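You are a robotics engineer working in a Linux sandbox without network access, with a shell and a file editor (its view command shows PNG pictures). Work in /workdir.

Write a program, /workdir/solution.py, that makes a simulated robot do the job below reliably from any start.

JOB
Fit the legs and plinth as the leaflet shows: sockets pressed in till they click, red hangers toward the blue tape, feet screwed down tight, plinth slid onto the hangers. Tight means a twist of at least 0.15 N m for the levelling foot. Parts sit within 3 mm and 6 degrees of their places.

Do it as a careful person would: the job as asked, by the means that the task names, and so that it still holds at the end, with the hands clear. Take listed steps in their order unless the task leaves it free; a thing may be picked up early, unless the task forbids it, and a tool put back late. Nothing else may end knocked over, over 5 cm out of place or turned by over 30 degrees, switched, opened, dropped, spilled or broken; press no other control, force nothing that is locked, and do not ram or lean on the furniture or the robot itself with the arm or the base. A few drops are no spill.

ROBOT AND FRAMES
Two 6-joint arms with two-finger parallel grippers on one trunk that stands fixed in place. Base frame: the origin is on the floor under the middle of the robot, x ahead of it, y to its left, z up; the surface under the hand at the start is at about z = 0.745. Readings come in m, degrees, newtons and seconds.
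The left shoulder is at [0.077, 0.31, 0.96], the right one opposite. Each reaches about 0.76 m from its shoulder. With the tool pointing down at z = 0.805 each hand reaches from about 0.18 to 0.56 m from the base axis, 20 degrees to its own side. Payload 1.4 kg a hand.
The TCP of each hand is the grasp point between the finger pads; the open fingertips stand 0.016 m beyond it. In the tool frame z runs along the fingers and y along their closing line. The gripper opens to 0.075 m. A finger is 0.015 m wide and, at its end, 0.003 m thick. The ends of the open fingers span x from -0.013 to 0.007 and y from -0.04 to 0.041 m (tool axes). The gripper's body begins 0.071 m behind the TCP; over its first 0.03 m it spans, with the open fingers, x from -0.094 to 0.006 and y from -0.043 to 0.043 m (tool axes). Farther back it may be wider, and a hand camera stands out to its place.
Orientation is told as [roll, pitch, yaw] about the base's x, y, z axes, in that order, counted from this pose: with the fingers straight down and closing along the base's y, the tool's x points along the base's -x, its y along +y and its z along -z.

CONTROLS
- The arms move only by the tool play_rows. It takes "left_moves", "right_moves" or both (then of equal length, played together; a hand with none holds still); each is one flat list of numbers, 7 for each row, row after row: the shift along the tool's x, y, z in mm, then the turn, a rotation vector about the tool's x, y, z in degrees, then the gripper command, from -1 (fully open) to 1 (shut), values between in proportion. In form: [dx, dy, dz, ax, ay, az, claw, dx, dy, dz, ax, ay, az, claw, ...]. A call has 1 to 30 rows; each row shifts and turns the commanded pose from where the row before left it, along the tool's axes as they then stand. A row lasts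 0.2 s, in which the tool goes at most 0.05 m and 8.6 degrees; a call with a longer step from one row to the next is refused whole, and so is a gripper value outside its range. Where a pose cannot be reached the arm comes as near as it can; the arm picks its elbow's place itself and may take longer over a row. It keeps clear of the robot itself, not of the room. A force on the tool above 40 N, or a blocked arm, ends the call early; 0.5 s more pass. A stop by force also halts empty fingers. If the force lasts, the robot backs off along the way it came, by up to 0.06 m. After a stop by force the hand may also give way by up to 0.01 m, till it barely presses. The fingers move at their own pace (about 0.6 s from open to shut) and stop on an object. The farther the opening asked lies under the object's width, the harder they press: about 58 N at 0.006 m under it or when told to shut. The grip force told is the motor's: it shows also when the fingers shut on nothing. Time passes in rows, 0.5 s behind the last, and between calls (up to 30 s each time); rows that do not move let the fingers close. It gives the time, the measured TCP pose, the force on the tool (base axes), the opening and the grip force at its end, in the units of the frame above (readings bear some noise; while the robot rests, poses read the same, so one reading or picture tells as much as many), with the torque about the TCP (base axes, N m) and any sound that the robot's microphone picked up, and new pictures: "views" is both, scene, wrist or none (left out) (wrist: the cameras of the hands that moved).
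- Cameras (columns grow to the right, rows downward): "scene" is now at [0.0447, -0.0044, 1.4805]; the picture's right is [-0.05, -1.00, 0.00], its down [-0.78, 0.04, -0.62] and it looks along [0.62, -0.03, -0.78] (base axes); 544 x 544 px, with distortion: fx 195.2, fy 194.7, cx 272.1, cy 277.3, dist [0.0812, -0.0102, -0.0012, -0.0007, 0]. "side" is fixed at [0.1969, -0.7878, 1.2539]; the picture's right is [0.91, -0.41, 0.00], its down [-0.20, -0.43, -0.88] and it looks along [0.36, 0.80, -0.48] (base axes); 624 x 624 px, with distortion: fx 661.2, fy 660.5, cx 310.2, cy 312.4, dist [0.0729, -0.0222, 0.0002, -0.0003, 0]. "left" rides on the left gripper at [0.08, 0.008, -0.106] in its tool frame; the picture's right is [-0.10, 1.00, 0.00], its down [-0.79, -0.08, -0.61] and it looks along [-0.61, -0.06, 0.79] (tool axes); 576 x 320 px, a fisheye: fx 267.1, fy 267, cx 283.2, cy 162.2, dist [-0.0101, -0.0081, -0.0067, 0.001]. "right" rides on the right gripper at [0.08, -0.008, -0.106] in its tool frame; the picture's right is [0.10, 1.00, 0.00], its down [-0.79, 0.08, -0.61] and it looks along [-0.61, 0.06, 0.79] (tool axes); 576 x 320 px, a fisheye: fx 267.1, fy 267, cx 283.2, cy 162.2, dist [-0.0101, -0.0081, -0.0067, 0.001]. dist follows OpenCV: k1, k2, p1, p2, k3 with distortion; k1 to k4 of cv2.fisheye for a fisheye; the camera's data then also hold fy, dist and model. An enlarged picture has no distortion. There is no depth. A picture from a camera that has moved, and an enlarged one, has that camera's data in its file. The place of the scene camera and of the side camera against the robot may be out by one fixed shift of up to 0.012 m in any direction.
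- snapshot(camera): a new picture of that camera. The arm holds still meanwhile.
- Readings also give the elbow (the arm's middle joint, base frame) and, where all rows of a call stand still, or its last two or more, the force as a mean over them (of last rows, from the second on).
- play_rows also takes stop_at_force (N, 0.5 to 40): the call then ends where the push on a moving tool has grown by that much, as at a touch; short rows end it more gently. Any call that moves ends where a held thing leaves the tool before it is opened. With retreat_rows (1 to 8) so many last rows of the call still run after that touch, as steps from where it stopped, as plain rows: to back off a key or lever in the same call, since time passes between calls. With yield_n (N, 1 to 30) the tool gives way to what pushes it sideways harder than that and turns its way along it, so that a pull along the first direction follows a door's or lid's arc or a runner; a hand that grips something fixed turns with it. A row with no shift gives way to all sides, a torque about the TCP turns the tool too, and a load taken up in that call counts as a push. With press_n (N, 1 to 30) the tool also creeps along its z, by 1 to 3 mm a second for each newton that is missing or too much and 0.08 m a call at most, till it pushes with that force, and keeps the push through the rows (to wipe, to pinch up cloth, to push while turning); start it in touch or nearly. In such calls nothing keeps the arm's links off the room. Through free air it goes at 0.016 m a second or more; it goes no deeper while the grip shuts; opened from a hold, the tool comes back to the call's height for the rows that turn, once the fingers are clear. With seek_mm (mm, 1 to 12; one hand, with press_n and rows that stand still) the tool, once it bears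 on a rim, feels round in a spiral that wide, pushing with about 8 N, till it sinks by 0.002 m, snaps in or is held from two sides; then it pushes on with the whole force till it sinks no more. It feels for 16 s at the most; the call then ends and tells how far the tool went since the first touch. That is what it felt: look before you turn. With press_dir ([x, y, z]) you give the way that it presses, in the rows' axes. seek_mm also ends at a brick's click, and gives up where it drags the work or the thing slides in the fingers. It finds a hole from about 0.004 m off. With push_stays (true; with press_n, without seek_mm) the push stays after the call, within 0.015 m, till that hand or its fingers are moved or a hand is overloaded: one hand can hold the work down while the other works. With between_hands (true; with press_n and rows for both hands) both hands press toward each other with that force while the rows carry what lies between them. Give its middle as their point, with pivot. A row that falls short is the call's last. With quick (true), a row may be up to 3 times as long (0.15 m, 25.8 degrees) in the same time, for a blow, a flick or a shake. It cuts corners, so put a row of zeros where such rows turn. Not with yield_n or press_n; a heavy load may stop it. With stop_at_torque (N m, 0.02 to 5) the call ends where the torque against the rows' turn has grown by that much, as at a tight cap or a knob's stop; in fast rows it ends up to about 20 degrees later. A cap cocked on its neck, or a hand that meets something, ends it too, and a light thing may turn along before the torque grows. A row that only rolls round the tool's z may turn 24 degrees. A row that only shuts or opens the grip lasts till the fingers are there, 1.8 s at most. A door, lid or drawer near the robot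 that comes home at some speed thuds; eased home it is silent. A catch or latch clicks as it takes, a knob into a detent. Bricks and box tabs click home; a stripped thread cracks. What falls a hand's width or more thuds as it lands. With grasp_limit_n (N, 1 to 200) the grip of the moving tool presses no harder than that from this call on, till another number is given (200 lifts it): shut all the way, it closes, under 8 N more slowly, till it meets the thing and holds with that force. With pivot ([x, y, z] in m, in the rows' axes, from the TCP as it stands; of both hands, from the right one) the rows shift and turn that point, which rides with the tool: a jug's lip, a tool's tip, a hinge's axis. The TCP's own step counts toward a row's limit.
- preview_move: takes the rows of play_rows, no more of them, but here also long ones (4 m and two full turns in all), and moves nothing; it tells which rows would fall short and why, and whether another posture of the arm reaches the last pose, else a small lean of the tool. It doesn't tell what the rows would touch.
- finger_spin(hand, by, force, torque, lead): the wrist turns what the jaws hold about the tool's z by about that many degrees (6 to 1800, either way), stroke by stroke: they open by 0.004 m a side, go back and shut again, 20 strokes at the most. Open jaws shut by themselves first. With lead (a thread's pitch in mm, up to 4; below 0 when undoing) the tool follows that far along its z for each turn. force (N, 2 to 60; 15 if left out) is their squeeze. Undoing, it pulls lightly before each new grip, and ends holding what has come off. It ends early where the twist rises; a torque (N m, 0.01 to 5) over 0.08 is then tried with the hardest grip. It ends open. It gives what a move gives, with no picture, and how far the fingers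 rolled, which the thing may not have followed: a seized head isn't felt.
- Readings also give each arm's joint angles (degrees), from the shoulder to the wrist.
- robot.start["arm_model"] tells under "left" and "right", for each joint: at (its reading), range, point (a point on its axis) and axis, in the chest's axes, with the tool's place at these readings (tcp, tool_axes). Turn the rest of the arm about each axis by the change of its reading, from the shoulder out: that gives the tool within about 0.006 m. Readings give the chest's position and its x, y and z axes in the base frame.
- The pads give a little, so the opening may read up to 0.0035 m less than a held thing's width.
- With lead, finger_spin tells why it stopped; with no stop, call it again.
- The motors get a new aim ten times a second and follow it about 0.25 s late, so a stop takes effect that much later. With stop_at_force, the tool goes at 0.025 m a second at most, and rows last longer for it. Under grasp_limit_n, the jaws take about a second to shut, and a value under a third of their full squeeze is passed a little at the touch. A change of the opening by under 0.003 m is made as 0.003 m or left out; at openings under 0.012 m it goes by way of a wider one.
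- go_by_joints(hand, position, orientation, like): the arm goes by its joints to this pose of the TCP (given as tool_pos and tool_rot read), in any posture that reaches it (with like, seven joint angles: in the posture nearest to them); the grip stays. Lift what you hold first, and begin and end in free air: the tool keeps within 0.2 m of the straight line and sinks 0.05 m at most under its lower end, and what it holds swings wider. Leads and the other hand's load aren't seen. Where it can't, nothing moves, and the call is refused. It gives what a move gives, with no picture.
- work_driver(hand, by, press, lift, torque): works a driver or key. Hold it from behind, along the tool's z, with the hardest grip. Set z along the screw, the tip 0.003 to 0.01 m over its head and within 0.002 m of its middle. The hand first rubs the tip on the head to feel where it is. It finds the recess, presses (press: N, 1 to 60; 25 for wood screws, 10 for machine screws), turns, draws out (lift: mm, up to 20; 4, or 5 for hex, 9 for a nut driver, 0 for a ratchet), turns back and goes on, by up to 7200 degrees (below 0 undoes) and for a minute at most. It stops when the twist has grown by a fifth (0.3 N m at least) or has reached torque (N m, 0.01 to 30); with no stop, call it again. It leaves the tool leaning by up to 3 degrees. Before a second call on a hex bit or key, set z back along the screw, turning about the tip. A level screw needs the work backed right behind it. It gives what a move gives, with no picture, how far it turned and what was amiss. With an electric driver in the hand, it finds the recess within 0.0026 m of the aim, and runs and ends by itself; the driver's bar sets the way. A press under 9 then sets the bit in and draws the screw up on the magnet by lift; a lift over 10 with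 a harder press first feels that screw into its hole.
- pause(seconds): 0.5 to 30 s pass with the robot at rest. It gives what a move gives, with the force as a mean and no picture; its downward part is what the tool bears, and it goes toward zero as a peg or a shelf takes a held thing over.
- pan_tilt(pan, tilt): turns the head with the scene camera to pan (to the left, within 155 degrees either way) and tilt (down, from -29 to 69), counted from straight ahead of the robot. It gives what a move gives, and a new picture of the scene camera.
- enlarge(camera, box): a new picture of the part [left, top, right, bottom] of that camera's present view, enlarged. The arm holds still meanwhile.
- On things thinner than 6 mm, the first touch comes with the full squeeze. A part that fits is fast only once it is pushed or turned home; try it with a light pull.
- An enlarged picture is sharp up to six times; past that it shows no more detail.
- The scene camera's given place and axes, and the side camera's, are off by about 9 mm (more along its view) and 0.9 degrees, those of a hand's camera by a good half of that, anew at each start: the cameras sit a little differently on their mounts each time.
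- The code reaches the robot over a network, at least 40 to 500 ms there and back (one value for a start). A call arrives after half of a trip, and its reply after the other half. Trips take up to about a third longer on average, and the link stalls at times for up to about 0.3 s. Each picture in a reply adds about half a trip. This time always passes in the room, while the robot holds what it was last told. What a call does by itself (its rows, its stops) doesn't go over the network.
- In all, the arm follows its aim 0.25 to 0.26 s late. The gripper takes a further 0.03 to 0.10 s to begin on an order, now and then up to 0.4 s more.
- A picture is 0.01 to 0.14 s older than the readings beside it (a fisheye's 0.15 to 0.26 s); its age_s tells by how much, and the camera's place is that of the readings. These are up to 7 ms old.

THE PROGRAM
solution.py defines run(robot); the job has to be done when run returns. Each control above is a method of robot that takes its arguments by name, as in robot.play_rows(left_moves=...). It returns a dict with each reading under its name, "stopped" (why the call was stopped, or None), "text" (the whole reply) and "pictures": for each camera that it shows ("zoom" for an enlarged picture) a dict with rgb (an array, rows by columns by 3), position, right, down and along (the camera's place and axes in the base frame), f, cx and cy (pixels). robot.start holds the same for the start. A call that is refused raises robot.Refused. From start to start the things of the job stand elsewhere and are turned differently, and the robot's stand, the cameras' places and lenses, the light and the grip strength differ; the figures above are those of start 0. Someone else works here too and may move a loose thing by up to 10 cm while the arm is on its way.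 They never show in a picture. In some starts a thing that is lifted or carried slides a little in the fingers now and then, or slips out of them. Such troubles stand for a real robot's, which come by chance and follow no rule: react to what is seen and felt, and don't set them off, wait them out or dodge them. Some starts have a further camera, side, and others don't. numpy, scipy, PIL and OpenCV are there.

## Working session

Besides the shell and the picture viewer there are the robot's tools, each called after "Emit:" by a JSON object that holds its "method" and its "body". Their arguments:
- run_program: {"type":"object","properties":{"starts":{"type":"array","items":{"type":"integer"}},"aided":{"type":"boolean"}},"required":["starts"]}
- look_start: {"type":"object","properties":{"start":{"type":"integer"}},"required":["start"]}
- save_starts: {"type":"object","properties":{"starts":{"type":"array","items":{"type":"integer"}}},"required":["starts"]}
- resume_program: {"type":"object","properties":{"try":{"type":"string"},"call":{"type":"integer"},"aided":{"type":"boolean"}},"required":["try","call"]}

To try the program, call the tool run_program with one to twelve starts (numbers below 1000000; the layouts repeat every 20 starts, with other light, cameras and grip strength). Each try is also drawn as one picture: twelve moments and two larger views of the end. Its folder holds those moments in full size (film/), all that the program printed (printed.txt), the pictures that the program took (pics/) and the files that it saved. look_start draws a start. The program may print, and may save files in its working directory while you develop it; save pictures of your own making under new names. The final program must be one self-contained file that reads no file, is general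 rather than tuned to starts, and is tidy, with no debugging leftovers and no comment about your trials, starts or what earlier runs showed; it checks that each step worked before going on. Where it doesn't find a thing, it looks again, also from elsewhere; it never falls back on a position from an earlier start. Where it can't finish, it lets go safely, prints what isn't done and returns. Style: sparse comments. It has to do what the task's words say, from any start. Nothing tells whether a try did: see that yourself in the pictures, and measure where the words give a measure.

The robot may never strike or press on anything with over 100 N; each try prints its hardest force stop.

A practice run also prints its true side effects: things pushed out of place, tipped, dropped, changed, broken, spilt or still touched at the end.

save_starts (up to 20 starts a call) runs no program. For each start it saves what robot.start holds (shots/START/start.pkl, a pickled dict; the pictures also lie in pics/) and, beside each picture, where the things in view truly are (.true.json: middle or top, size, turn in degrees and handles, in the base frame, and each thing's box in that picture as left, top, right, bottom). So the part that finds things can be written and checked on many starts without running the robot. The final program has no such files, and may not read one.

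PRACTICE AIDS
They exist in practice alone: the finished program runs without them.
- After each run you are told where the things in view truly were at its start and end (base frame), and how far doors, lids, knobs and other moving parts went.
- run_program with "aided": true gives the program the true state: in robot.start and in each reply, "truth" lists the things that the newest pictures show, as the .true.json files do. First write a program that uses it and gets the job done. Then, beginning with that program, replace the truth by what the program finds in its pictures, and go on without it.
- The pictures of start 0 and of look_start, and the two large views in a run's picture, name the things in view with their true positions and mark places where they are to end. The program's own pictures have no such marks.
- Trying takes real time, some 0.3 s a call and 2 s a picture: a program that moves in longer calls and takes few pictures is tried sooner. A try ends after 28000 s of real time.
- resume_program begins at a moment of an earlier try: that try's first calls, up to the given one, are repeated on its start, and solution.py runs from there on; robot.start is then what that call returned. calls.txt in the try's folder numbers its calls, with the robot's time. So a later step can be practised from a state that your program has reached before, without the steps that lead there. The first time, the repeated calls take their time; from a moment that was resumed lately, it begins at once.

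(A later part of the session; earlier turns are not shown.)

Emit:
{"method": "run_program", "body": {"starts": [18,10,13,17], "aided": true}}

```text
start 18: the program crashed; ended at 229 s after 165 calls; force stops 0; side effects: legset foot2 is still touched; picture: runs/012_start18/film.png
truly, at the start (base frame, m): upturned unit floor middle [0.473, -0.005, 0.765], turned -91.0 degrees; square leg post middle [0.339, 0.39, 0.793], turned 134.0 degrees; square leg post middle [0.39, 0.442, 0.784], turned 133.0 degrees; square leg post middle [0.586, 0.393, 0.793], turned 164.0 degrees; square leg post middle [0.304, -0.033, 0.793], turned 73.0 degrees; plinth hanger middle [0.295, 0.027, 0.76], turned -155.0 degrees; plinth hanger middle [0.342, -0.32, 0.762], turned -159.0 degrees; short plinth middle [0.45, -0.386, 0.798], turned 179.0 degrees; knock in leg socket middle [0.56, 0.303, 0.773], turned -91.0 degrees; knock in leg socket middle [0.373, 0.207, 0.772], turned -159.0 degrees; knock in leg socket middle [0.379, 0.291, 0.772], turned 0.0 degrees; knock in leg socket middle [0.501, 0.392, 0.772], turned -25.0 degrees; levelling foot middle [0.554, -0.207, 0.769], turned -91.0 degrees; levelling foot middle [0.598, -0.319, 0.768], turned 149.0 degrees; levelling foot middle [0.474, -0.206, 0.769], turned -91.0 degrees; levelling foot middle [0.511, -0.33, 0.768], turned 158.0 degrees
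truly, at the end (base frame, m): upturned unit floor middle [0.474, -0.005, 0.765], turned -91.0 degrees; square leg post middle [0.339, 0.39, 0.793], turned 134.0 degrees; square leg post middle [0.401, 0.16, 0.778], turned -91.0 degrees; square leg post middle [0.586, 0.393, 0.793], turned 164.0 degrees; square leg post middle [0.304, -0.033, 0.793], turned 73.0 degrees; plinth hanger middle [0.295, 0.027, 0.76], turned -155.0 degrees; plinth hanger middle [0.342, -0.32, 0.762], turned -159.0 degrees; short plinth middle [0.45, -0.386, 0.798], turned 179.0 degrees; knock in leg socket middle [0.56, 0.303, 0.773], turned -91.0 degrees; knock in leg socket middle [0.401, 0.081, 0.782], turned -91.0 degrees; knock in leg socket middle [0.379, 0.291, 0.772], turned 0.0 degrees; knock in leg socket middle [0.525, -0.096, 0.792], turned -1.0 degrees; levelling foot middle [0.554, -0.207, 0.769], turned -91.0 degrees; levelling foot middle [0.598, -0.319, 0.768], turned 149.0 degrees; levelling foot middle [0.4, 0.082, 0.876], turned -19.0 degrees; levelling foot middle [0.511, -0.33, 0.768], turned 158.0 degrees
Traceback (most recent call last):
  File "solution.py", line 787, in run
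    try: go(r)
         ~~^^^
  File "solution.py", line 816, in go
    press(R,H,raised(P1@rel,.010),[4,0]);log(tr(r,'foot',S[:3,3]))
    ~~~~~^^^^^^^^^^^^^^^^^^^^^^^^^^^^^^^
  File "solution.py", line 768, in press
    st=a.play([a.pushing(base,-UP*f,at) for f in np.linspace(last,F,2+int(abs(F-last)/3))[1:]]+[a.pushing(base,-UP*F,at)]*2);last=F
  File "solution.py", line 598, in play
    reply = self.robot.play_rows(**{self.hand + "_moves": [float(v) for v in rows]}, **options)
  File "solution.py", line 650, in f
    r = getattr(s._r, name)(**k); s._keep(name, k, r); s.last = r
Refused: row 1 steps farther than a row can; nothing moved

start 10: the program crashed; ended at 232 s after 166 calls; force stops 0; side effects: legset foot2 is still touched; picture: runs/012_start10/film.png
truly, at the start (base frame, m): upturned unit floor middle [0.458, -0.012, 0.765], turned -89.0 degrees; square leg post middle [0.484, 0.444, 0.784], turned 122.0 degrees; square leg post middle [0.328, 0.44, 0.784], turned -74.0 degrees; square leg post middle [0.308, 0.3, 0.793], turned -4.0 degrees; square leg post middle [0.339, 0.259, 0.793], turned -78.0 degrees; plinth hanger middle [0.378, -0.195, 0.762], turned -142.0 degrees; plinth hanger middle [0.371, -0.268, 0.762], turned 111.0 degrees; short plinth middle [0.45, -0.393, 0.798], turned -179.0 degrees; knock in leg socket middle [0.573, 0.355, 0.772], turned -105.0 degrees; knock in leg socket middle [0.565, 0.245, 0.772], turned -13.0 degrees; knock in leg socket middle [0.458, 0.332, 0.772], turned 68.0 degrees; knock in leg socket middle [0.419, 0.178, 0.773], turned 57.0 degrees; levelling foot middle [0.562, -0.182, 0.769], turned -172.0 degrees; levelling foot middle [0.55, -0.253, 0.768], turned 45.0 degrees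; levelling foot middle [0.467, -0.212, 0.769], turned -89.0 degrees; levelling foot middle [0.443, -0.313, 0.769], turned -86.0 degrees
truly, at the end (base frame, m): upturned unit floor middle [0.458, -0.014, 0.765], turned -89.0 degrees; square leg post middle [0.405, 0.169, 0.767], turned -175.0 degrees; square leg post middle [0.328, 0.44, 0.784], turned -74.0 degrees; square leg post middle [0.308, 0.3, 0.793], turned -4.0 degrees; square leg post middle [0.339, 0.259, 0.793], turned -78.0 degrees; plinth hanger middle [0.378, -0.195, 0.762], turned -142.0 degrees; plinth hanger middle [0.371, -0.268, 0.762], turned 111.0 degrees; short plinth middle [0.45, -0.393, 0.798], turned -179.0 degrees; knock in leg socket middle [0.573, 0.355, 0.772], turned -105.0 degrees; knock in leg socket middle [0.565, 0.245, 0.772], turned -13.0 degrees; knock in leg socket middle [0.509, -0.101, 0.792], turned 0.0 degrees; knock in leg socket middle [0.381, 0.07, 0.782], turned -89.0 degrees; levelling foot middle [0.562, -0.182, 0.769], turned -172.0 degrees; levelling foot middle [0.55, -0.253, 0.768], turned 45.0 degrees; levelling foot middle [0.404, 0.09, 0.867], turned -36.0 degrees; levelling foot middle [0.443, -0.314, 0.769], turned -86.0 degrees
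Traceback (most recent call last):
  File "solution.py", line 787, in run
    try: go(r)
         ~~^^^
  File "solution.py", line 816, in go
    press(R,H,raised(P1@rel,.010),[4,0]);log(tr(r,'foot',S[:3,3]))
    ~~~~~^^^^^^^^^^^^^^^^^^^^^^^^^^^^^^^
  File "solution.py", line 768, in press
    st=a.play([a.pushing(base,-UP*f,at) for f in np.linspace(last,F,2+int(abs(F-last)/3))[1:]]+[a.pushing(base,-UP*F,at)]*2);last=F
  File "solution.py", line 598, in play
    reply = self.robot.play_rows(**{self.hand + "_moves": [float(v) for v in rows]}, **options)
  File "solution.py", line 650, in f
    r = getattr(s._r, name)(**k); s._keep(name, k, r); s.last = r
Refused: row 1 steps farther than a row can; nothing moved

start 13: the program crashed; ended at 338 s after 203 calls; force stops 2, the hardest at 43 N; side effects: legset foot3 is still touched; picture: runs/012_start13/film.png
truly, at the start (base frame, m): upturned unit floor middle [0.506, 0.079, 0.765], turned -89.0 degrees; square leg post middle [0.397, 0.377, 0.793], turned -35.0 degrees; square leg post middle [0.504, 0.427, 0.793], turned -77.0 degrees; square leg post middle [0.35, 0.186, 0.793], turned 178.0 degrees; square leg post middle [0.426, 0.254, 0.793], turned -86.0 degrees; plinth hanger middle [0.456, -0.167, 0.762], turned 140.0 degrees; plinth hanger middle [0.362, -0.234, 0.762], turned 103.0 degrees; short plinth middle [0.509, -0.334, 0.798], turned -178.0 degrees; knock in leg socket middle [0.637, 0.374, 0.768], turned -153.0 degrees; knock in leg socket middle [0.588, 0.461, 0.772], turned 113.0 degrees; knock in leg socket middle [0.506, 0.306, 0.772], turned -52.0 degrees; knock in leg socket middle [0.437, 0.471, 0.768], turned 132.0 degrees; levelling foot middle [0.606,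 -0.174, 0.769], turned -25.0 degrees; levelling foot middle [0.622, -0.253, 0.769], turned -132.0 degrees; levelling foot middle [0.357, -0.16, 0.768], turned -70.0 degrees; levelling foot middle [0.494, -0.253, 0.769], turned -138.0 degrees
truly, at the end (base frame, m): upturned unit floor middle [0.567, 0.054, 0.765], turned -87.0 degrees; square leg post middle [0.398, 0.377, 0.793], turned -35.0 degrees; square leg post middle [0.505, 0.427, 0.793], turned -77.0 degrees; square leg post middle [0.351, 0.186, 0.793], turned 178.0 degrees; square leg post middle [0.352, 0.096, 0.768], turned 2.0 degrees; plinth hanger middle [0.457, -0.167, 0.762], turned 140.0 degrees; plinth hanger middle [0.363, -0.234, 0.762], turned 103.0 degrees; short plinth middle [0.509, -0.334, 0.798], turned -178.0 degrees; knock in leg socket middle [0.638, 0.373, 0.768], turned -153.0 degrees; knock in leg socket middle [0.417, 0.158, 0.777], turned 2.0 degrees; knock in leg socket middle [0.624, -0.028, 0.783], turned 3.0 degrees; knock in leg socket middle [0.437, 0.47, 0.768], turned 133.0 degrees; levelling foot middle [0.606, -0.174, 0.769], turned -25.0 degrees; levelling foot middle [0.622, -0.253, 0.769], turned -132.0 degrees; levelling foot middle [0.358, -0.16, 0.768], turned -70.0 degrees; levelling foot middle [0.356, 0.11, 0.873], turned -66.0 degrees
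Traceback (most recent call last):
  File "solution.py", line 787, in run
    try: go(r)
         ~~^^^
  File "solution.py", line 816, in go
    press(R,H,raised(P1@rel,.010),[4,0]);log(tr(r,'foot',S[:3,3]))
    ~~~~~^^^^^^^^^^^^^^^^^^^^^^^^^^^^^^^
  File "solution.py", line 768, in press
    st=a.play([a.pushing(base,-UP*f,at) for f in np.linspace(last,F,2+int(abs(F-last)/3))[1:]]+[a.pushing(base,-UP*F,at)]*2);last=F
  File "solution.py", line 598, in play
    reply = self.robot.play_rows(**{self.hand + "_moves": [float(v) for v in rows]}, **options)
  File "solution.py", line 650, in f
    r = getattr(s._r, name)(**k); s._keep(name, k, r); s.last = r
Refused: row 1 steps farther than a row can; nothing moved

start 17: the program crashed; ended at 259 s after 190 calls; force stops 1, the hardest at 40 N; side effects: legset foot3 is still touched; picture: runs/012_start17/film.png
truly, at the start (base frame, m): upturned unit floor middle [0.465, 0.06, 0.765], turned -90.0 degrees; square leg post middle [0.458, 0.411, 0.793], turned -104.0 degrees; square leg post middle [0.368, 0.523, 0.758], turned 100.0 degrees; square leg post middle [0.537, 0.394, 0.793], turned -9.0 degrees; square leg post middle [0.532, 0.443, 0.793], turned -79.0 degrees; plinth hanger middle [0.295, -0.102, 0.762], turned 165.0 degrees; plinth hanger middle [0.332, -0.247, 0.762], turned 167.0 degrees; short plinth middle [0.45, -0.321, 0.798], turned -180.0 degrees; knock in leg socket middle [0.605, 0.369, 0.768], turned -12.0 degrees; knock in leg socket middle [0.514, 0.292, 0.773], turned 128.0 degrees; knock in leg socket middle [0.425, 0.332, 0.772], turned -141.0 degrees; knock in leg socket middle [0.383, 0.248, 0.772], turned -36.0 degrees; levelling foot middle [0.584, -0.127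, 0.769], turned 106.0 degrees; levelling foot middle [0.6, -0.234, 0.768], turned 43.0 degrees; levelling foot middle [0.47, -0.14, 0.769], turned -90.0 degrees; levelling foot middle [0.456, -0.256, 0.769], turned 122.0 degrees
truly, at the end (base frame, m): upturned unit floor middle [0.491, 0.039, 0.765], turned -85.0 degrees; square leg post middle [0.361, 0.229, 0.768], turned -149.0 degrees; square leg post middle [0.368, 0.523, 0.758], turned 100.0 degrees; square leg post middle [0.537, 0.394, 0.793], turned -9.0 degrees; square leg post middle [0.532, 0.443, 0.793], turned -79.0 degrees; plinth hanger middle [0.295, -0.103, 0.762], turned 165.0 degrees; plinth hanger middle [0.333, -0.247, 0.762], turned 167.0 degrees; short plinth middle [0.45, -0.321, 0.798], turned -180.0 degrees; knock in leg socket middle [0.605, 0.369, 0.768], turned -12.0 degrees; knock in leg socket middle [0.388, 0.143, 0.792], turned 91.0 degrees; knock in leg socket middle [0.581, -0.069, 0.792], turned -88.0 degrees; knock in leg socket middle [0.39, 0.287, 0.772], turned -45.0 degrees; levelling foot middle [0.584, -0.127, 0.769], turned 106.0 degrees; levelling foot middle [0.6, -0.234, 0.768], turned 43.0 degrees; levelling foot middle [0.471, -0.139, 0.769], turned -86.0 degrees; levelling foot middle [0.35, 0.149, 0.869], turned -35.0 degrees
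Traceback (most recent call last):
  File "solution.py", line 787, in run
    try: go(r)
         ~~^^^
  File "solution.py", line 816, in go
    press(R,H,raised(P1@rel,.010),[4,0]);log(tr(r,'foot',S[:3,3]))
    ~~~~~^^^^^^^^^^^^^^^^^^^^^^^^^^^^^^^
  File "solution.py", line 768, in press
    st=a.play([a.pushing(base,-UP*f,at) for f in np.linspace(last,F,2+int(abs(F-last)/3))[1:]]+[a.pushing(base,-UP*F,at)]*2);last=F
  File "solution.py", line 598, in play
    reply = self.robot.play_rows(**{self.hand + "_moves": [float(v) for v in rows]}, **options)
  File "solution.py", line 650, in f
    r = getattr(s._r, name)(**k); s._keep(name, k, r); s.last = r
Refused: row 1 steps farther than a row can; nothing moved
```

```bash
cd /workdir; for s in 10 17; do echo == $s; grep -v -E '^(board|fingers|hover|at |  in hand|  target|  off|  width|  final)' runs/012_start$s/log.txt | cut -c1-260; done
```

```text
== 10
variant 1
choose socket (0, 40, np.float64(15.16912184199959))
   down [ 0.9  -2.47 10.81 -0.68 -0.18 -0.3 ] 
   F 5 off [ 0.19 -2.38  9.52 -0.45 -0.16 -0.31] lag [-18.67  13.82 -38.03] F [ 0.45 -0.49  4.12]  
   F 0 off [ 1.08 -3.02 11.18 -0.58 -0.67 -0.24] lag [-0.54 -0.07 -6.9 ] F [ 0.5  -0.86 -0.22]  
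  press_n 12 [ 1.16 -2.    4.    0.34 -0.62 -0.76] [-0.53  1.05 12.95] [0.32, 0.25, 0.0] None []
    after [ 1.16 -2.    4.    0.34 -0.62 -0.76] [-0.29  0.6  13.01] [] ([0.508, -0.099, 0.792], -1.0, 1)
    back [ 3.4  -4.62  8.61 -0.6  -1.58  0.09] [-1.05  1.31  1.48]
([0.458, -0.012, 0.765], -89.0, 0) ([0.508, -0.1, 0.792], 0.0, 0)
choose socket (0, 10, np.float64(37.476148395928064))
   down [-1.02  1.91 11.37  0.33 -0.01 -0.17] 
   F 5 off [-1.43  2.06  8.99  0.44 -0.21 -0.24] lag [  0.11 -10.29  -8.48] F [-1.83  1.05  3.57]  
   F 10 off [-1.72  2.36  6.89  0.44 -0.21 -0.24] lag [ -8.68  -4.4  -18.37] F [-0.06 -0.9   6.64]  
   F 14 off [-1.9   2.76  4.29  0.43 -0.01 -0.27] lag [-16.07   0.32 -24.96] F [-0.33  0.44  9.72]  ['heard: snap']
   F 18 off [-2.19  2.8   3.78  0.52  0.2  -0.3 ] lag [-23.55   5.59 -33.28] F [ 1.47 -1.27 13.3 ]  
   F 22 off [-3.08  2.86  3.38  0.42  0.19 -0.3 ] lag [-30.51  10.9  -41.32] F [ 1.68 -0.53 17.18]  
   F 26 off [-4.53  3.95  1.46  0.59  0.79 -0.29] lag [-37.34  15.44 -47.47] F [ 0.44  0.42 20.41]  
   F 30 off [-6.46  5.62 -2.65  0.95  1.61 -0.2 ] lag [-43.92  19.59 -51.03] F [ 0.77 -0.35 22.23]  
   F 34 off [-6.65  5.81 -3.15  1.14  1.82 -0.23] lag [-52.14  25.26 -57.8 ] F [-0.5   0.73 25.56]  
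   F 0 off [-0.99  1.59  5.16 -0.18  0.16 -0.1 ] lag [  8.26 -16.02   7.88] F [ 2.05 -0.76 -3.87]  
seated socket 9 0.97 237 [ 1.76  0.69 -0.68  0.62 -0.67  0.44]
([0.382, 0.071, 0.782], -89.0, 0)
choose post (180, 10, np.float64(25.695446996509602))
   down [ 0.56 -0.53 23.83 -0.24 -0.34  0.14] 
   F 5 off [ 0.68 -0.01 23.04 -0.44 -0.55  0.37] lag [ -4.18   2.27 -23.16] F [-2.21  1.91  3.34]  
   F 15 off [-0.43 -1.1  22.05 -0.54 -0.55  0.17] lag [-16.1   10.33 -45.17] F [-2.77  2.35 11.58]  
   F 25 off [-3.98  1.46 15.69  0.02  0.37  0.24] lag [-27.62  16.3  -60.55] F [-2.04  2.52 19.55]  
   F 0 off [ 1.67 -0.51 23.55 -0.43 -0.65  0.38] lag [  0.96  -0.41 -11.69] F [-1.38  1.16 -1.5 ]  
seated post 14 0.35 158 [-0.35 -5.28 -2.83  0.85 -0.31 -0.07]
([0.405, 0.169, 0.767], -175.0, 90)
choose foot (0, 25, np.float64(-10.23921488820876))
   down [ -2.8  -74.58  50.9    3.1    1.25   4.05] ['right hand out of reach, approached as far as the arm can: row 3 (row 3: joint 4 at its end (1 is at the shoulder); short by 0.005 m and 0.0 degrees)']
== 17
variant 0
choose socket (90, 40, np.float64(45.02170430549651))
   down [ 2.66 -2.57  9.97 -0.65 -1.13  0.  ] 
   F 5 off [ 1.9  -2.44  8.73 -0.5  -0.74 -0.17] lag [-19.93  14.49 -35.95] F [-0.73  0.34  4.47]  
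   F 0 off [ 2.63 -2.37 10.14 -0.43 -1.03  0.2 ] lag [-0.36  2.19 -8.17] F [-1.57  1.76 -1.87]  
  press_n 12 [10.05 -6.62  9.31 -0.28 -3.63  0.13] [-2.67 -0.05  8.73] [0.25, 0.44, 0.05] None []
    after [10.05 -6.62  9.31 -0.28 -3.63  0.13] [-3.43  0.24 10.35] [] ([0.522, -0.032, 0.793], -90.0, 3)
    back [10.19 -6.76  9.32 -0.36 -3.73  0.06] [-3.33  0.27 10.58]
  press_n 20 [ 33.5  -22.39   6.59  -3.2   -9.39   0.68] [-6.38  1.82 15.13] [0.33, 0.38, 0.12] None []
    after [ 33.6  -22.37   6.59  -3.2   -9.4    0.78] [-6.34  1.91 16.6 ] [] ([0.543, -0.048, 0.793], -90.0, 3)
    back [ 33.7  -22.37   6.59  -3.2   -9.4    0.78] [-6.54  2.03 16.33]
  press_n 28 [ 72.56 -39.59   6.18  -7.02 -17.9    2.66] [-8.83  3.61 21.04] [0.43, 0.32, 0.09] None []
    after [ 72.77 -39.67   6.18  -7.01 -17.91   2.76] [-8.31  3.95 22.24] [] ([0.58, -0.064, 0.794], -89.0, 7)
    back [ 73.01 -39.77   6.2   -7.04 -18.02   2.77] [-7.96  3.9  22.17]
([0.491, 0.039, 0.765], -85.0, 0) ([0.581, -0.069, 0.792], -88.0, 0)
choose socket (180, 10, np.float64(30.496294674020874))
   down [ 1.96 -0.5   7.5   0.02 -0.28  0.03] 
   F 5 off [ 1.03 -0.29  7.32 -0.18 -0.47  0.06] lag [ -8.3    1.46 -19.56] F [0.53 0.36 2.33]  
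   F 10 off [ 0.6  -0.39  7.02 -0.18 -0.37  0.14] lag [-17.94   4.95 -29.33] F [0.74 0.45 5.89]  
   F 14 off [ 0.3   0.    6.81 -0.18 -0.37  0.14] lag [-25.87   7.36 -36.83] F [ 0.09 -0.1   9.41]  
   F 18 off [-0.    0.16  6.42 -0.28 -0.38  0.04] lag [-33.97  10.06 -43.8 ] F [ 0.81 -0.58 12.94]  
   F 22 off [-2.32  1.03  4.62 -0.27 -0.08  0.1 ] lag [-40.32  12.15 -49.03] F [ 0.51 -0.1  16.59]  
   F 26 off [-2.97  0.87  3.54 -0.37  0.31  0.13] lag [-48.52  15.3  -54.63] F [ 1.71  0.28 19.96]  
   F 30 off [-4.72  1.48  0.53 -0.27  0.7   0.07] lag [-55.75  17.83 -57.98] F [ 2.07  0.19 22.88]  
   F 34 off [-5.34  1.28  0.06 -0.47  1.    0.12] lag [-64.2   21.12 -63.49] F [ 1.78  0.54 25.22]  
   F 0 off [ 1.68 -1.04  7.38 -0.77 -0.56  0.27] lag [ 0.85 -1.27 -8.99] F [-0.54  1.75 -3.67]  
seated socket 9 0.97 248 [-3.05  2.43  6.55  0.51  0.58 -0.65]
([0.389, 0.146, 0.792], 90.0, 0)
choose post (90, 10, np.float64(29.121391277107534))
   down [ 2.52 -0.29 24.96 -0.56 -1.35  0.57] 
   F 5 off [ 1.52 -0.79 24.07 -0.66 -1.24  0.65] lag [ -8.35   0.35 -36.65] F [-1.58  0.56  2.86]  
   F 15 off [-0.92 -1.   22.3  -0.95 -0.74  0.78] lag [-24.41   5.69 -55.19] F [-1.88  1.38 11.5 ]  
   F 25 off [-4.48 -0.44 17.65 -1.13  0.34  0.92] lag [-40.96  10.91 -68.96] F [-0.98  1.9  18.93]  
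   F 0 off [ 2.04 -1.47 24.8  -0.95 -1.14  0.84] lag [ -0.38  -1.72 -26.52] F [-3.98  0.92 -2.94]  
seated post 14 0.52 198 [ 3.9  -0.46  3.25 -1.37  0.1   2.28]
([0.361, 0.229, 0.768], -149.0, 89)
choose foot (0, 25, np.float64(-10.23921488820876))
LOST None
choose foot (0, 25, np.float64(-10.23921488820876))
   down [-16.38 -83.47  55.37   3.79  -0.21   0.81] ['right hand out of reach, approached as far as the arm can: row 2 (row 2: joint 4 at its end (1 is at the shoulder); short by 0.005 m and 0.0 degrees)']
```

```bash
cd /workdir; ls; wc -l src/*.py exp/*.py
```

```text
__pycache__
build.sh
dev.py
dv.py
exp
inspect0.py
kin0.py
mk.sh
mont.py
pics
runs
sh.py
shots
solution.py
src
start0
survey.py
t1.py
t10.py
t11.py
t12.py
t13.py
t14.py
t2.py
t3.py
t4.py
t5.py
t6.py
t7.py
t8.py
t9.py
  100 src/a_geom.py
  167 src/b_shapes.py
  206 src/c_vision.py
  164 src/d_arm.py
   68 exp/base.py
  118 exp/common.py
   16 exp/e1.py
   20 exp/e2.py
   12 exp/e3.py
   13 exp/e4.py
   23 exp/e5.py
   26 exp/e6.py
   37 exp/e7.py
   48 exp/e8.py
   13 exp/log.py
   16 exp/rec.py
 1047 total
```

```bash
cd /workdir; cat src/a_geom.py src/b_shapes.py
```

```text
"""Fits sockets, posts, hangers, feet and the plinth to an upturned unit floor."""
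import itertools
import math

import cv2
import numpy as np
from scipy.optimize import least_squares
from scipy.spatial import ConvexHull
from scipy.spatial.transform import Rotation

MM = 0.001
UP = np.array([0.0, 0.0, 1.0])
TABLE_Z, TRAY_Z, BOARD_Z = 0.745, 0.754, 0.774


class Trouble(Exception):
    """A step did not work."""


# ---------------------------------------------------------------- poses

def unit(v):
    v = np.asarray(v, float)
    return v / np.maximum(np.linalg.norm(v, axis=-1, keepdims=True), 1e-12)


def size(v):
    return float(np.linalg.norm(v))


def turn(vector):
    return cv2.Rodrigues(np.asarray(vector, float))[0]


def turn_of(R):
    return Rotation.from_matrix(R[:3, :3]).as_rotvec()


def pose(R=None, p=(0, 0, 0)):
    T = np.eye(4)
    if R is not None:
        T[:3, :3] = R[:3, :3]
    T[:3, 3] = p
    return T


def shift(x=0.0, y=0.0, z=0.0):
    return pose(None, (x, y, z))


def rot(axis, degrees):
    c, s = math.cos(math.radians(degrees)), math.sin(math.radians(degrees))
    i, j = {"x": (1, 2), "y": (2, 0), "z": (0, 1)}[axis]
    T = np.eye(4)
    T[i, i], T[i, j], T[j, i], T[j, j] = c, -s, s, c
    return T


def inv(T):
    return pose(T[:3, :3].T, -T[:3, :3].T @ T[:3, 3])


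def apply(T, P):
    return np.asarray(P, float) @ T[:3, :3].T + T[:3, 3]


def moved(T, v):
    return pose(T, T[:3, 3] + v)


def raised(T, dz):
    return moved(T, UP * dz)


def nudged(T, x):
    """T shifted by x[:3] and turned about its own origin by x[3:], in the outer axes."""
    return pose(turn(x[3:]) @ T[:3, :3], T[:3, 3] + x[:3])


def offset(A, B):
    """The nudge that takes A to B."""
    return np.r_[B[:3, 3] - A[:3, 3], turn_of(B[:3, :3] @ A[:3, :3].T)]


def angle(a, b):
    return math.degrees(math.acos(np.clip(unit(a) @ unit(b), -1, 1)))


def yaw_of(T):
    return math.degrees(math.atan2(T[1, 0] - T[0, 1], T[0, 0] + T[1, 1]))


def wrap(degrees, period=360):
    return (degrees + period / 2) % period - period / 2


def level(T):
    return pose(rot("z", yaw_of(T)), T[:3, 3])


# ---------------------------------------------------------------- shapes (given in mm)

def rect(x0, x1, y0, y1):
    return np.array([[x0, y0], [x1, y0], [x1, y1], [x0, y1]], float)


def square(side):
    return rect(-side / 2, side / 2, -side / 2, side / 2)


def circle(radius, x=0.0, y=0.0, n=32):
    a = np.arange(n) * 2 * math.pi / n
    return np.c_[x + radius * np.cos(a), y + radius * np.sin(a)]


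class Shape:
    """Edge samples to look for in pictures, and convex solids that hide them."""

    def __init__(self, step):
        self.step, self.rows, self.solids, self.boxes = step, [], [], []

    def edge(self, a, b, n1, n2, bevel=0.0, smooth=False):
        a, b = np.array(a, float), np.array(b, float)
        n = max(1, round(size(b - a) / self.step))
        for t in (np.arange(n) + 0.5) / n:
            self.rows.append(np.r_[(a + t * (b - a)) * MM, unit(b - a), n1, n2, bevel * MM, smooth])

    def outline(self, poly, z, up=None, bevel=0.0):
        """The rim of a prism's end face, or with no `up` a line drawn on a top face."""
        for a, b in zip(poly, np.roll(poly, -1, 0)):
            side = unit([b[1] - a[1], a[0] - b[0], 0])
            self.edge([*a, z], [*b, z], UP * (up or 1), side if up else UP, bevel)

    def prism(self, poly, z0, z1, bevel=0.0, ends=(True, True)):
        """Counter-clockwise for an outer wall, clockwise for a hole."""
        for wanted, z, up in zip(ends, (z0, z1), (-1, 1)):
            if wanted:
                self.outline(poly, z, up, bevel)
        for a, b, c in zip(np.roll(poly, 1, 0), poly, np.roll(poly, -1, 0)):
            n1, n2 = unit([b[1] - a[1], a[0] - b[0], 0]), unit([c[1] - b[1], b[0] - c[0], 0])
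            smooth, convex = n1 @ n2 > 0.7, np.cross(n1, n2)[2] > 0
            self.edge([*b, z0 + bevel], [*b, z1 - bevel], n1, n2, bevel * (convex and not smooth), smooth)

    def solid(self, poly, z0, z1):
        side = unit((np.roll(poly, -1, 0) - poly) @ [[0, -1], [1, 0]])
        planes = np.c_[side, np.zeros(len(poly)), (side * poly).sum(1) * MM]
        self.solids.append(np.r_[planes, [[0, 0, 1, z1 * MM], [0, 0, -1, -z0 * MM]]])
        self.boxes.append(np.r_[np.c_[poly, np.full(len(poly), z0)], np.c_[poly, np.full(len(poly), z1)]] * MM)

    def block(self, poly, z0, z1, bevel=0.0, ends=(True, True)):
        self.prism(poly, z0, z1, bevel, ends)
        self.solid(poly[::max(1, len(poly) // 16)], z0, z1)

    def walls(self, outer, inner, z0, z1):
        o, i = outer / 2, inner / 2
        for r in ((-o, o, i, o), (-o, o, -o, -i), (i, o, -o, o), (-o, -i, -o, o)):
            self.solid(rect(*r), z0, z1)

    def done(self):
        rows = np.array(self.rows)
        self.points, self.tangents, self.n1, self.n2 = (rows[:, i:i + 3] for i in (0, 3, 6, 9))
        self.bevel, self.smooth = rows[:, 12:13], rows[:, 13] > 0
        if self.boxes:
            self.corners = np.concatenate(self.boxes)
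            self.middle = (self.corners.min(0) + self.corners.max(0)) / 2
        return self


def socket_shape(flange=3.9, top=25.8, outer=34.5, inner=26.5, peg=4.0, bevel=1.35):
    s = Shape(2.5)
    s.block(square(50), 0, flange, bevel)
    s.prism(square(outer), flange, top, bevel, (False, True))
    s.outline(square(outer), flange)
    s.prism(square(inner)[::-1], flange, top, bevel, (False, True))
    s.walls(outer, inner, flange, top)
    for x, y in square(34):
        s.block(circle(peg, x, y, 12), -7, 0, 0, (False, False))
    return s.done()


def post_shape(ring=10.8, bore=8.25, bevel=1.7):
    s = Shape(2.5)
    s.block(square(26), 0, 78, bevel)
    s.outline(circle(ring, n=24), 78)
    s.outline(circle(bore, n=24), 78)
    return s.done()


def hanger_shape(outer=34.9, inner=26.6, neck=4.2, back=29.5, front=32.8, wing=13.8, high=16.0, bevel=1.1):
    s, o = Shape(2.5), outer / 2
    half = [(o, -o), (o, o), (neck, o), (neck, back), (wing, back), (wing, front)]
    s.prism(np.array(half + [(-x, y) for x, y in half[::-1]]), 0, high, bevel)
    s.prism(square(inner)[::-1], 0, high, bevel)
    s.walls(outer, inner, 0, high)
    s.solid(rect(-neck, neck, o - 2, back + 2), 0, high)
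    s.solid(rect(-wing, wing, back, front), 0, high)
    return s.done()


def foot_shape(radius=21.2, under=14.0, top=28.8, ring=17.0, pad=12.0, stem=7.5, bevel=2.2):
    s = Shape(2.5)
    s.block(circle(radius, n=48), under, top, bevel)
    s.outline(circle(ring), top)
    s.outline(circle(pad, n=24), top)
    s.block(circle(stem, n=16), 0, under, 0, (True, False))
    return s.done()


def finger_shape(width):
    """The outline of both fingers as the hand's own camera sees it, in the tool's axes."""
    s, ahead = Shape(1.5), np.array([1.0, 0, 0])
    back = [(7, 3.05, 14.5), (7.1, 7.55, -11.1), (7.3, 23.65, -50)]
    pad = [(7, 0, 16), (-3.85, 0, 16), (-17.6, 0, 0), (-29.7, 0, -19.8)]
    for side, outline in itertools.product((1, -1), (back, pad)):
        corners = [(x, side * (width / MM / 2 + y), z) for x, y, z in outline]
        for a, b in zip(corners, corners[1:]):
            s.edge(a, b, ahead, ahead)
    return s.done()


def hull(points):
    planes = np.unique(ConvexHull(np.array(points) * MM).equations.round(6), axis=0)
    return planes * [1, 1, 1, -1]


# Slices through a finger: z, how far it reaches toward -x, and its thickness.
FINGER = [(16, -4, 3), (0, -18, 5.5), (-11, -27, 7.6), (-33, -49, 17), (-50, -90, 24), (-62, -97, 24)]


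def hand_solids(width):
    half = width / MM / 2
    solids = [hull([(x, side * (half + y), z) for z, far, thick in piece for x in (7.2, far) for y in (0, thick)])
              for side in (1, -1) for piece in (FINGER[:3], FINGER[2:4], FINGER[3:])]
    return solids + [hull(list(itertools.product((-94, 9), (-50, 50), (-54, -90))))]


def hand_balls(hand, width):
    """Centres and radii of balls that cover the hand, in the tool's axes."""
    z, far, thick = np.array(FINGER[::-1]).T
    balls = []
    for height in (16, 11, 5, -2, -11, -20, -30, -40, -50, -60):
        end, back = np.interp(height, z, far), np.interp(height, z, thick)
        for x in np.linspace(7, end, 2 + int((7 - end) / 11)):
            out = max(3, back * min(1, 1.25 - (7 - x) / (7 - end) * 0.75))
            balls += [(x, side * (width / MM / 2 + y), height, 0) for side in (1, -1) for y in (0, out)]
    balls += [(x, y, -74, 12) for x in (-84, -58, -32, -4) for y in (-35, -12, 12, 35)]
    balls += [(-44, 0, height, 31) for height in (-105, -135, -165, -195)]
    balls += [(x, 0, -123, 8) for x in (0, 20, 40, 60)]
    balls += [(88, 9 if hand == "left" else -9, -118, 20), (-84, 0, -96, 16), (-44, 0, -170, 60)]
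    balls = np.array(balls) * MM
    return balls[:, :3], balls[:, 3]


SEATS = np.array([[85, 51.3], [-85, 51.3], [85, -75.2], [-85, -75.2]])
HOLES = np.array([seat + corner for seat in SEATS for corner in square(34)])


def board_shape(holes=HOLES, hole=4.3, tape=109.2, bevel=0.3):
    s = Shape(6)
    s.outline(rect(-134, 134, -120, 120), 0, 1, bevel)
    s.solid(rect(-134, 134, -120, 120), -18, 0)
    s.edge([-134, tape, 0], [134, tape, 0], UP, UP)
    for x, y in holes:
        s.outline(circle(hole / math.cos(math.pi / 12), x, y, 12), 0)
    return s.done()
```

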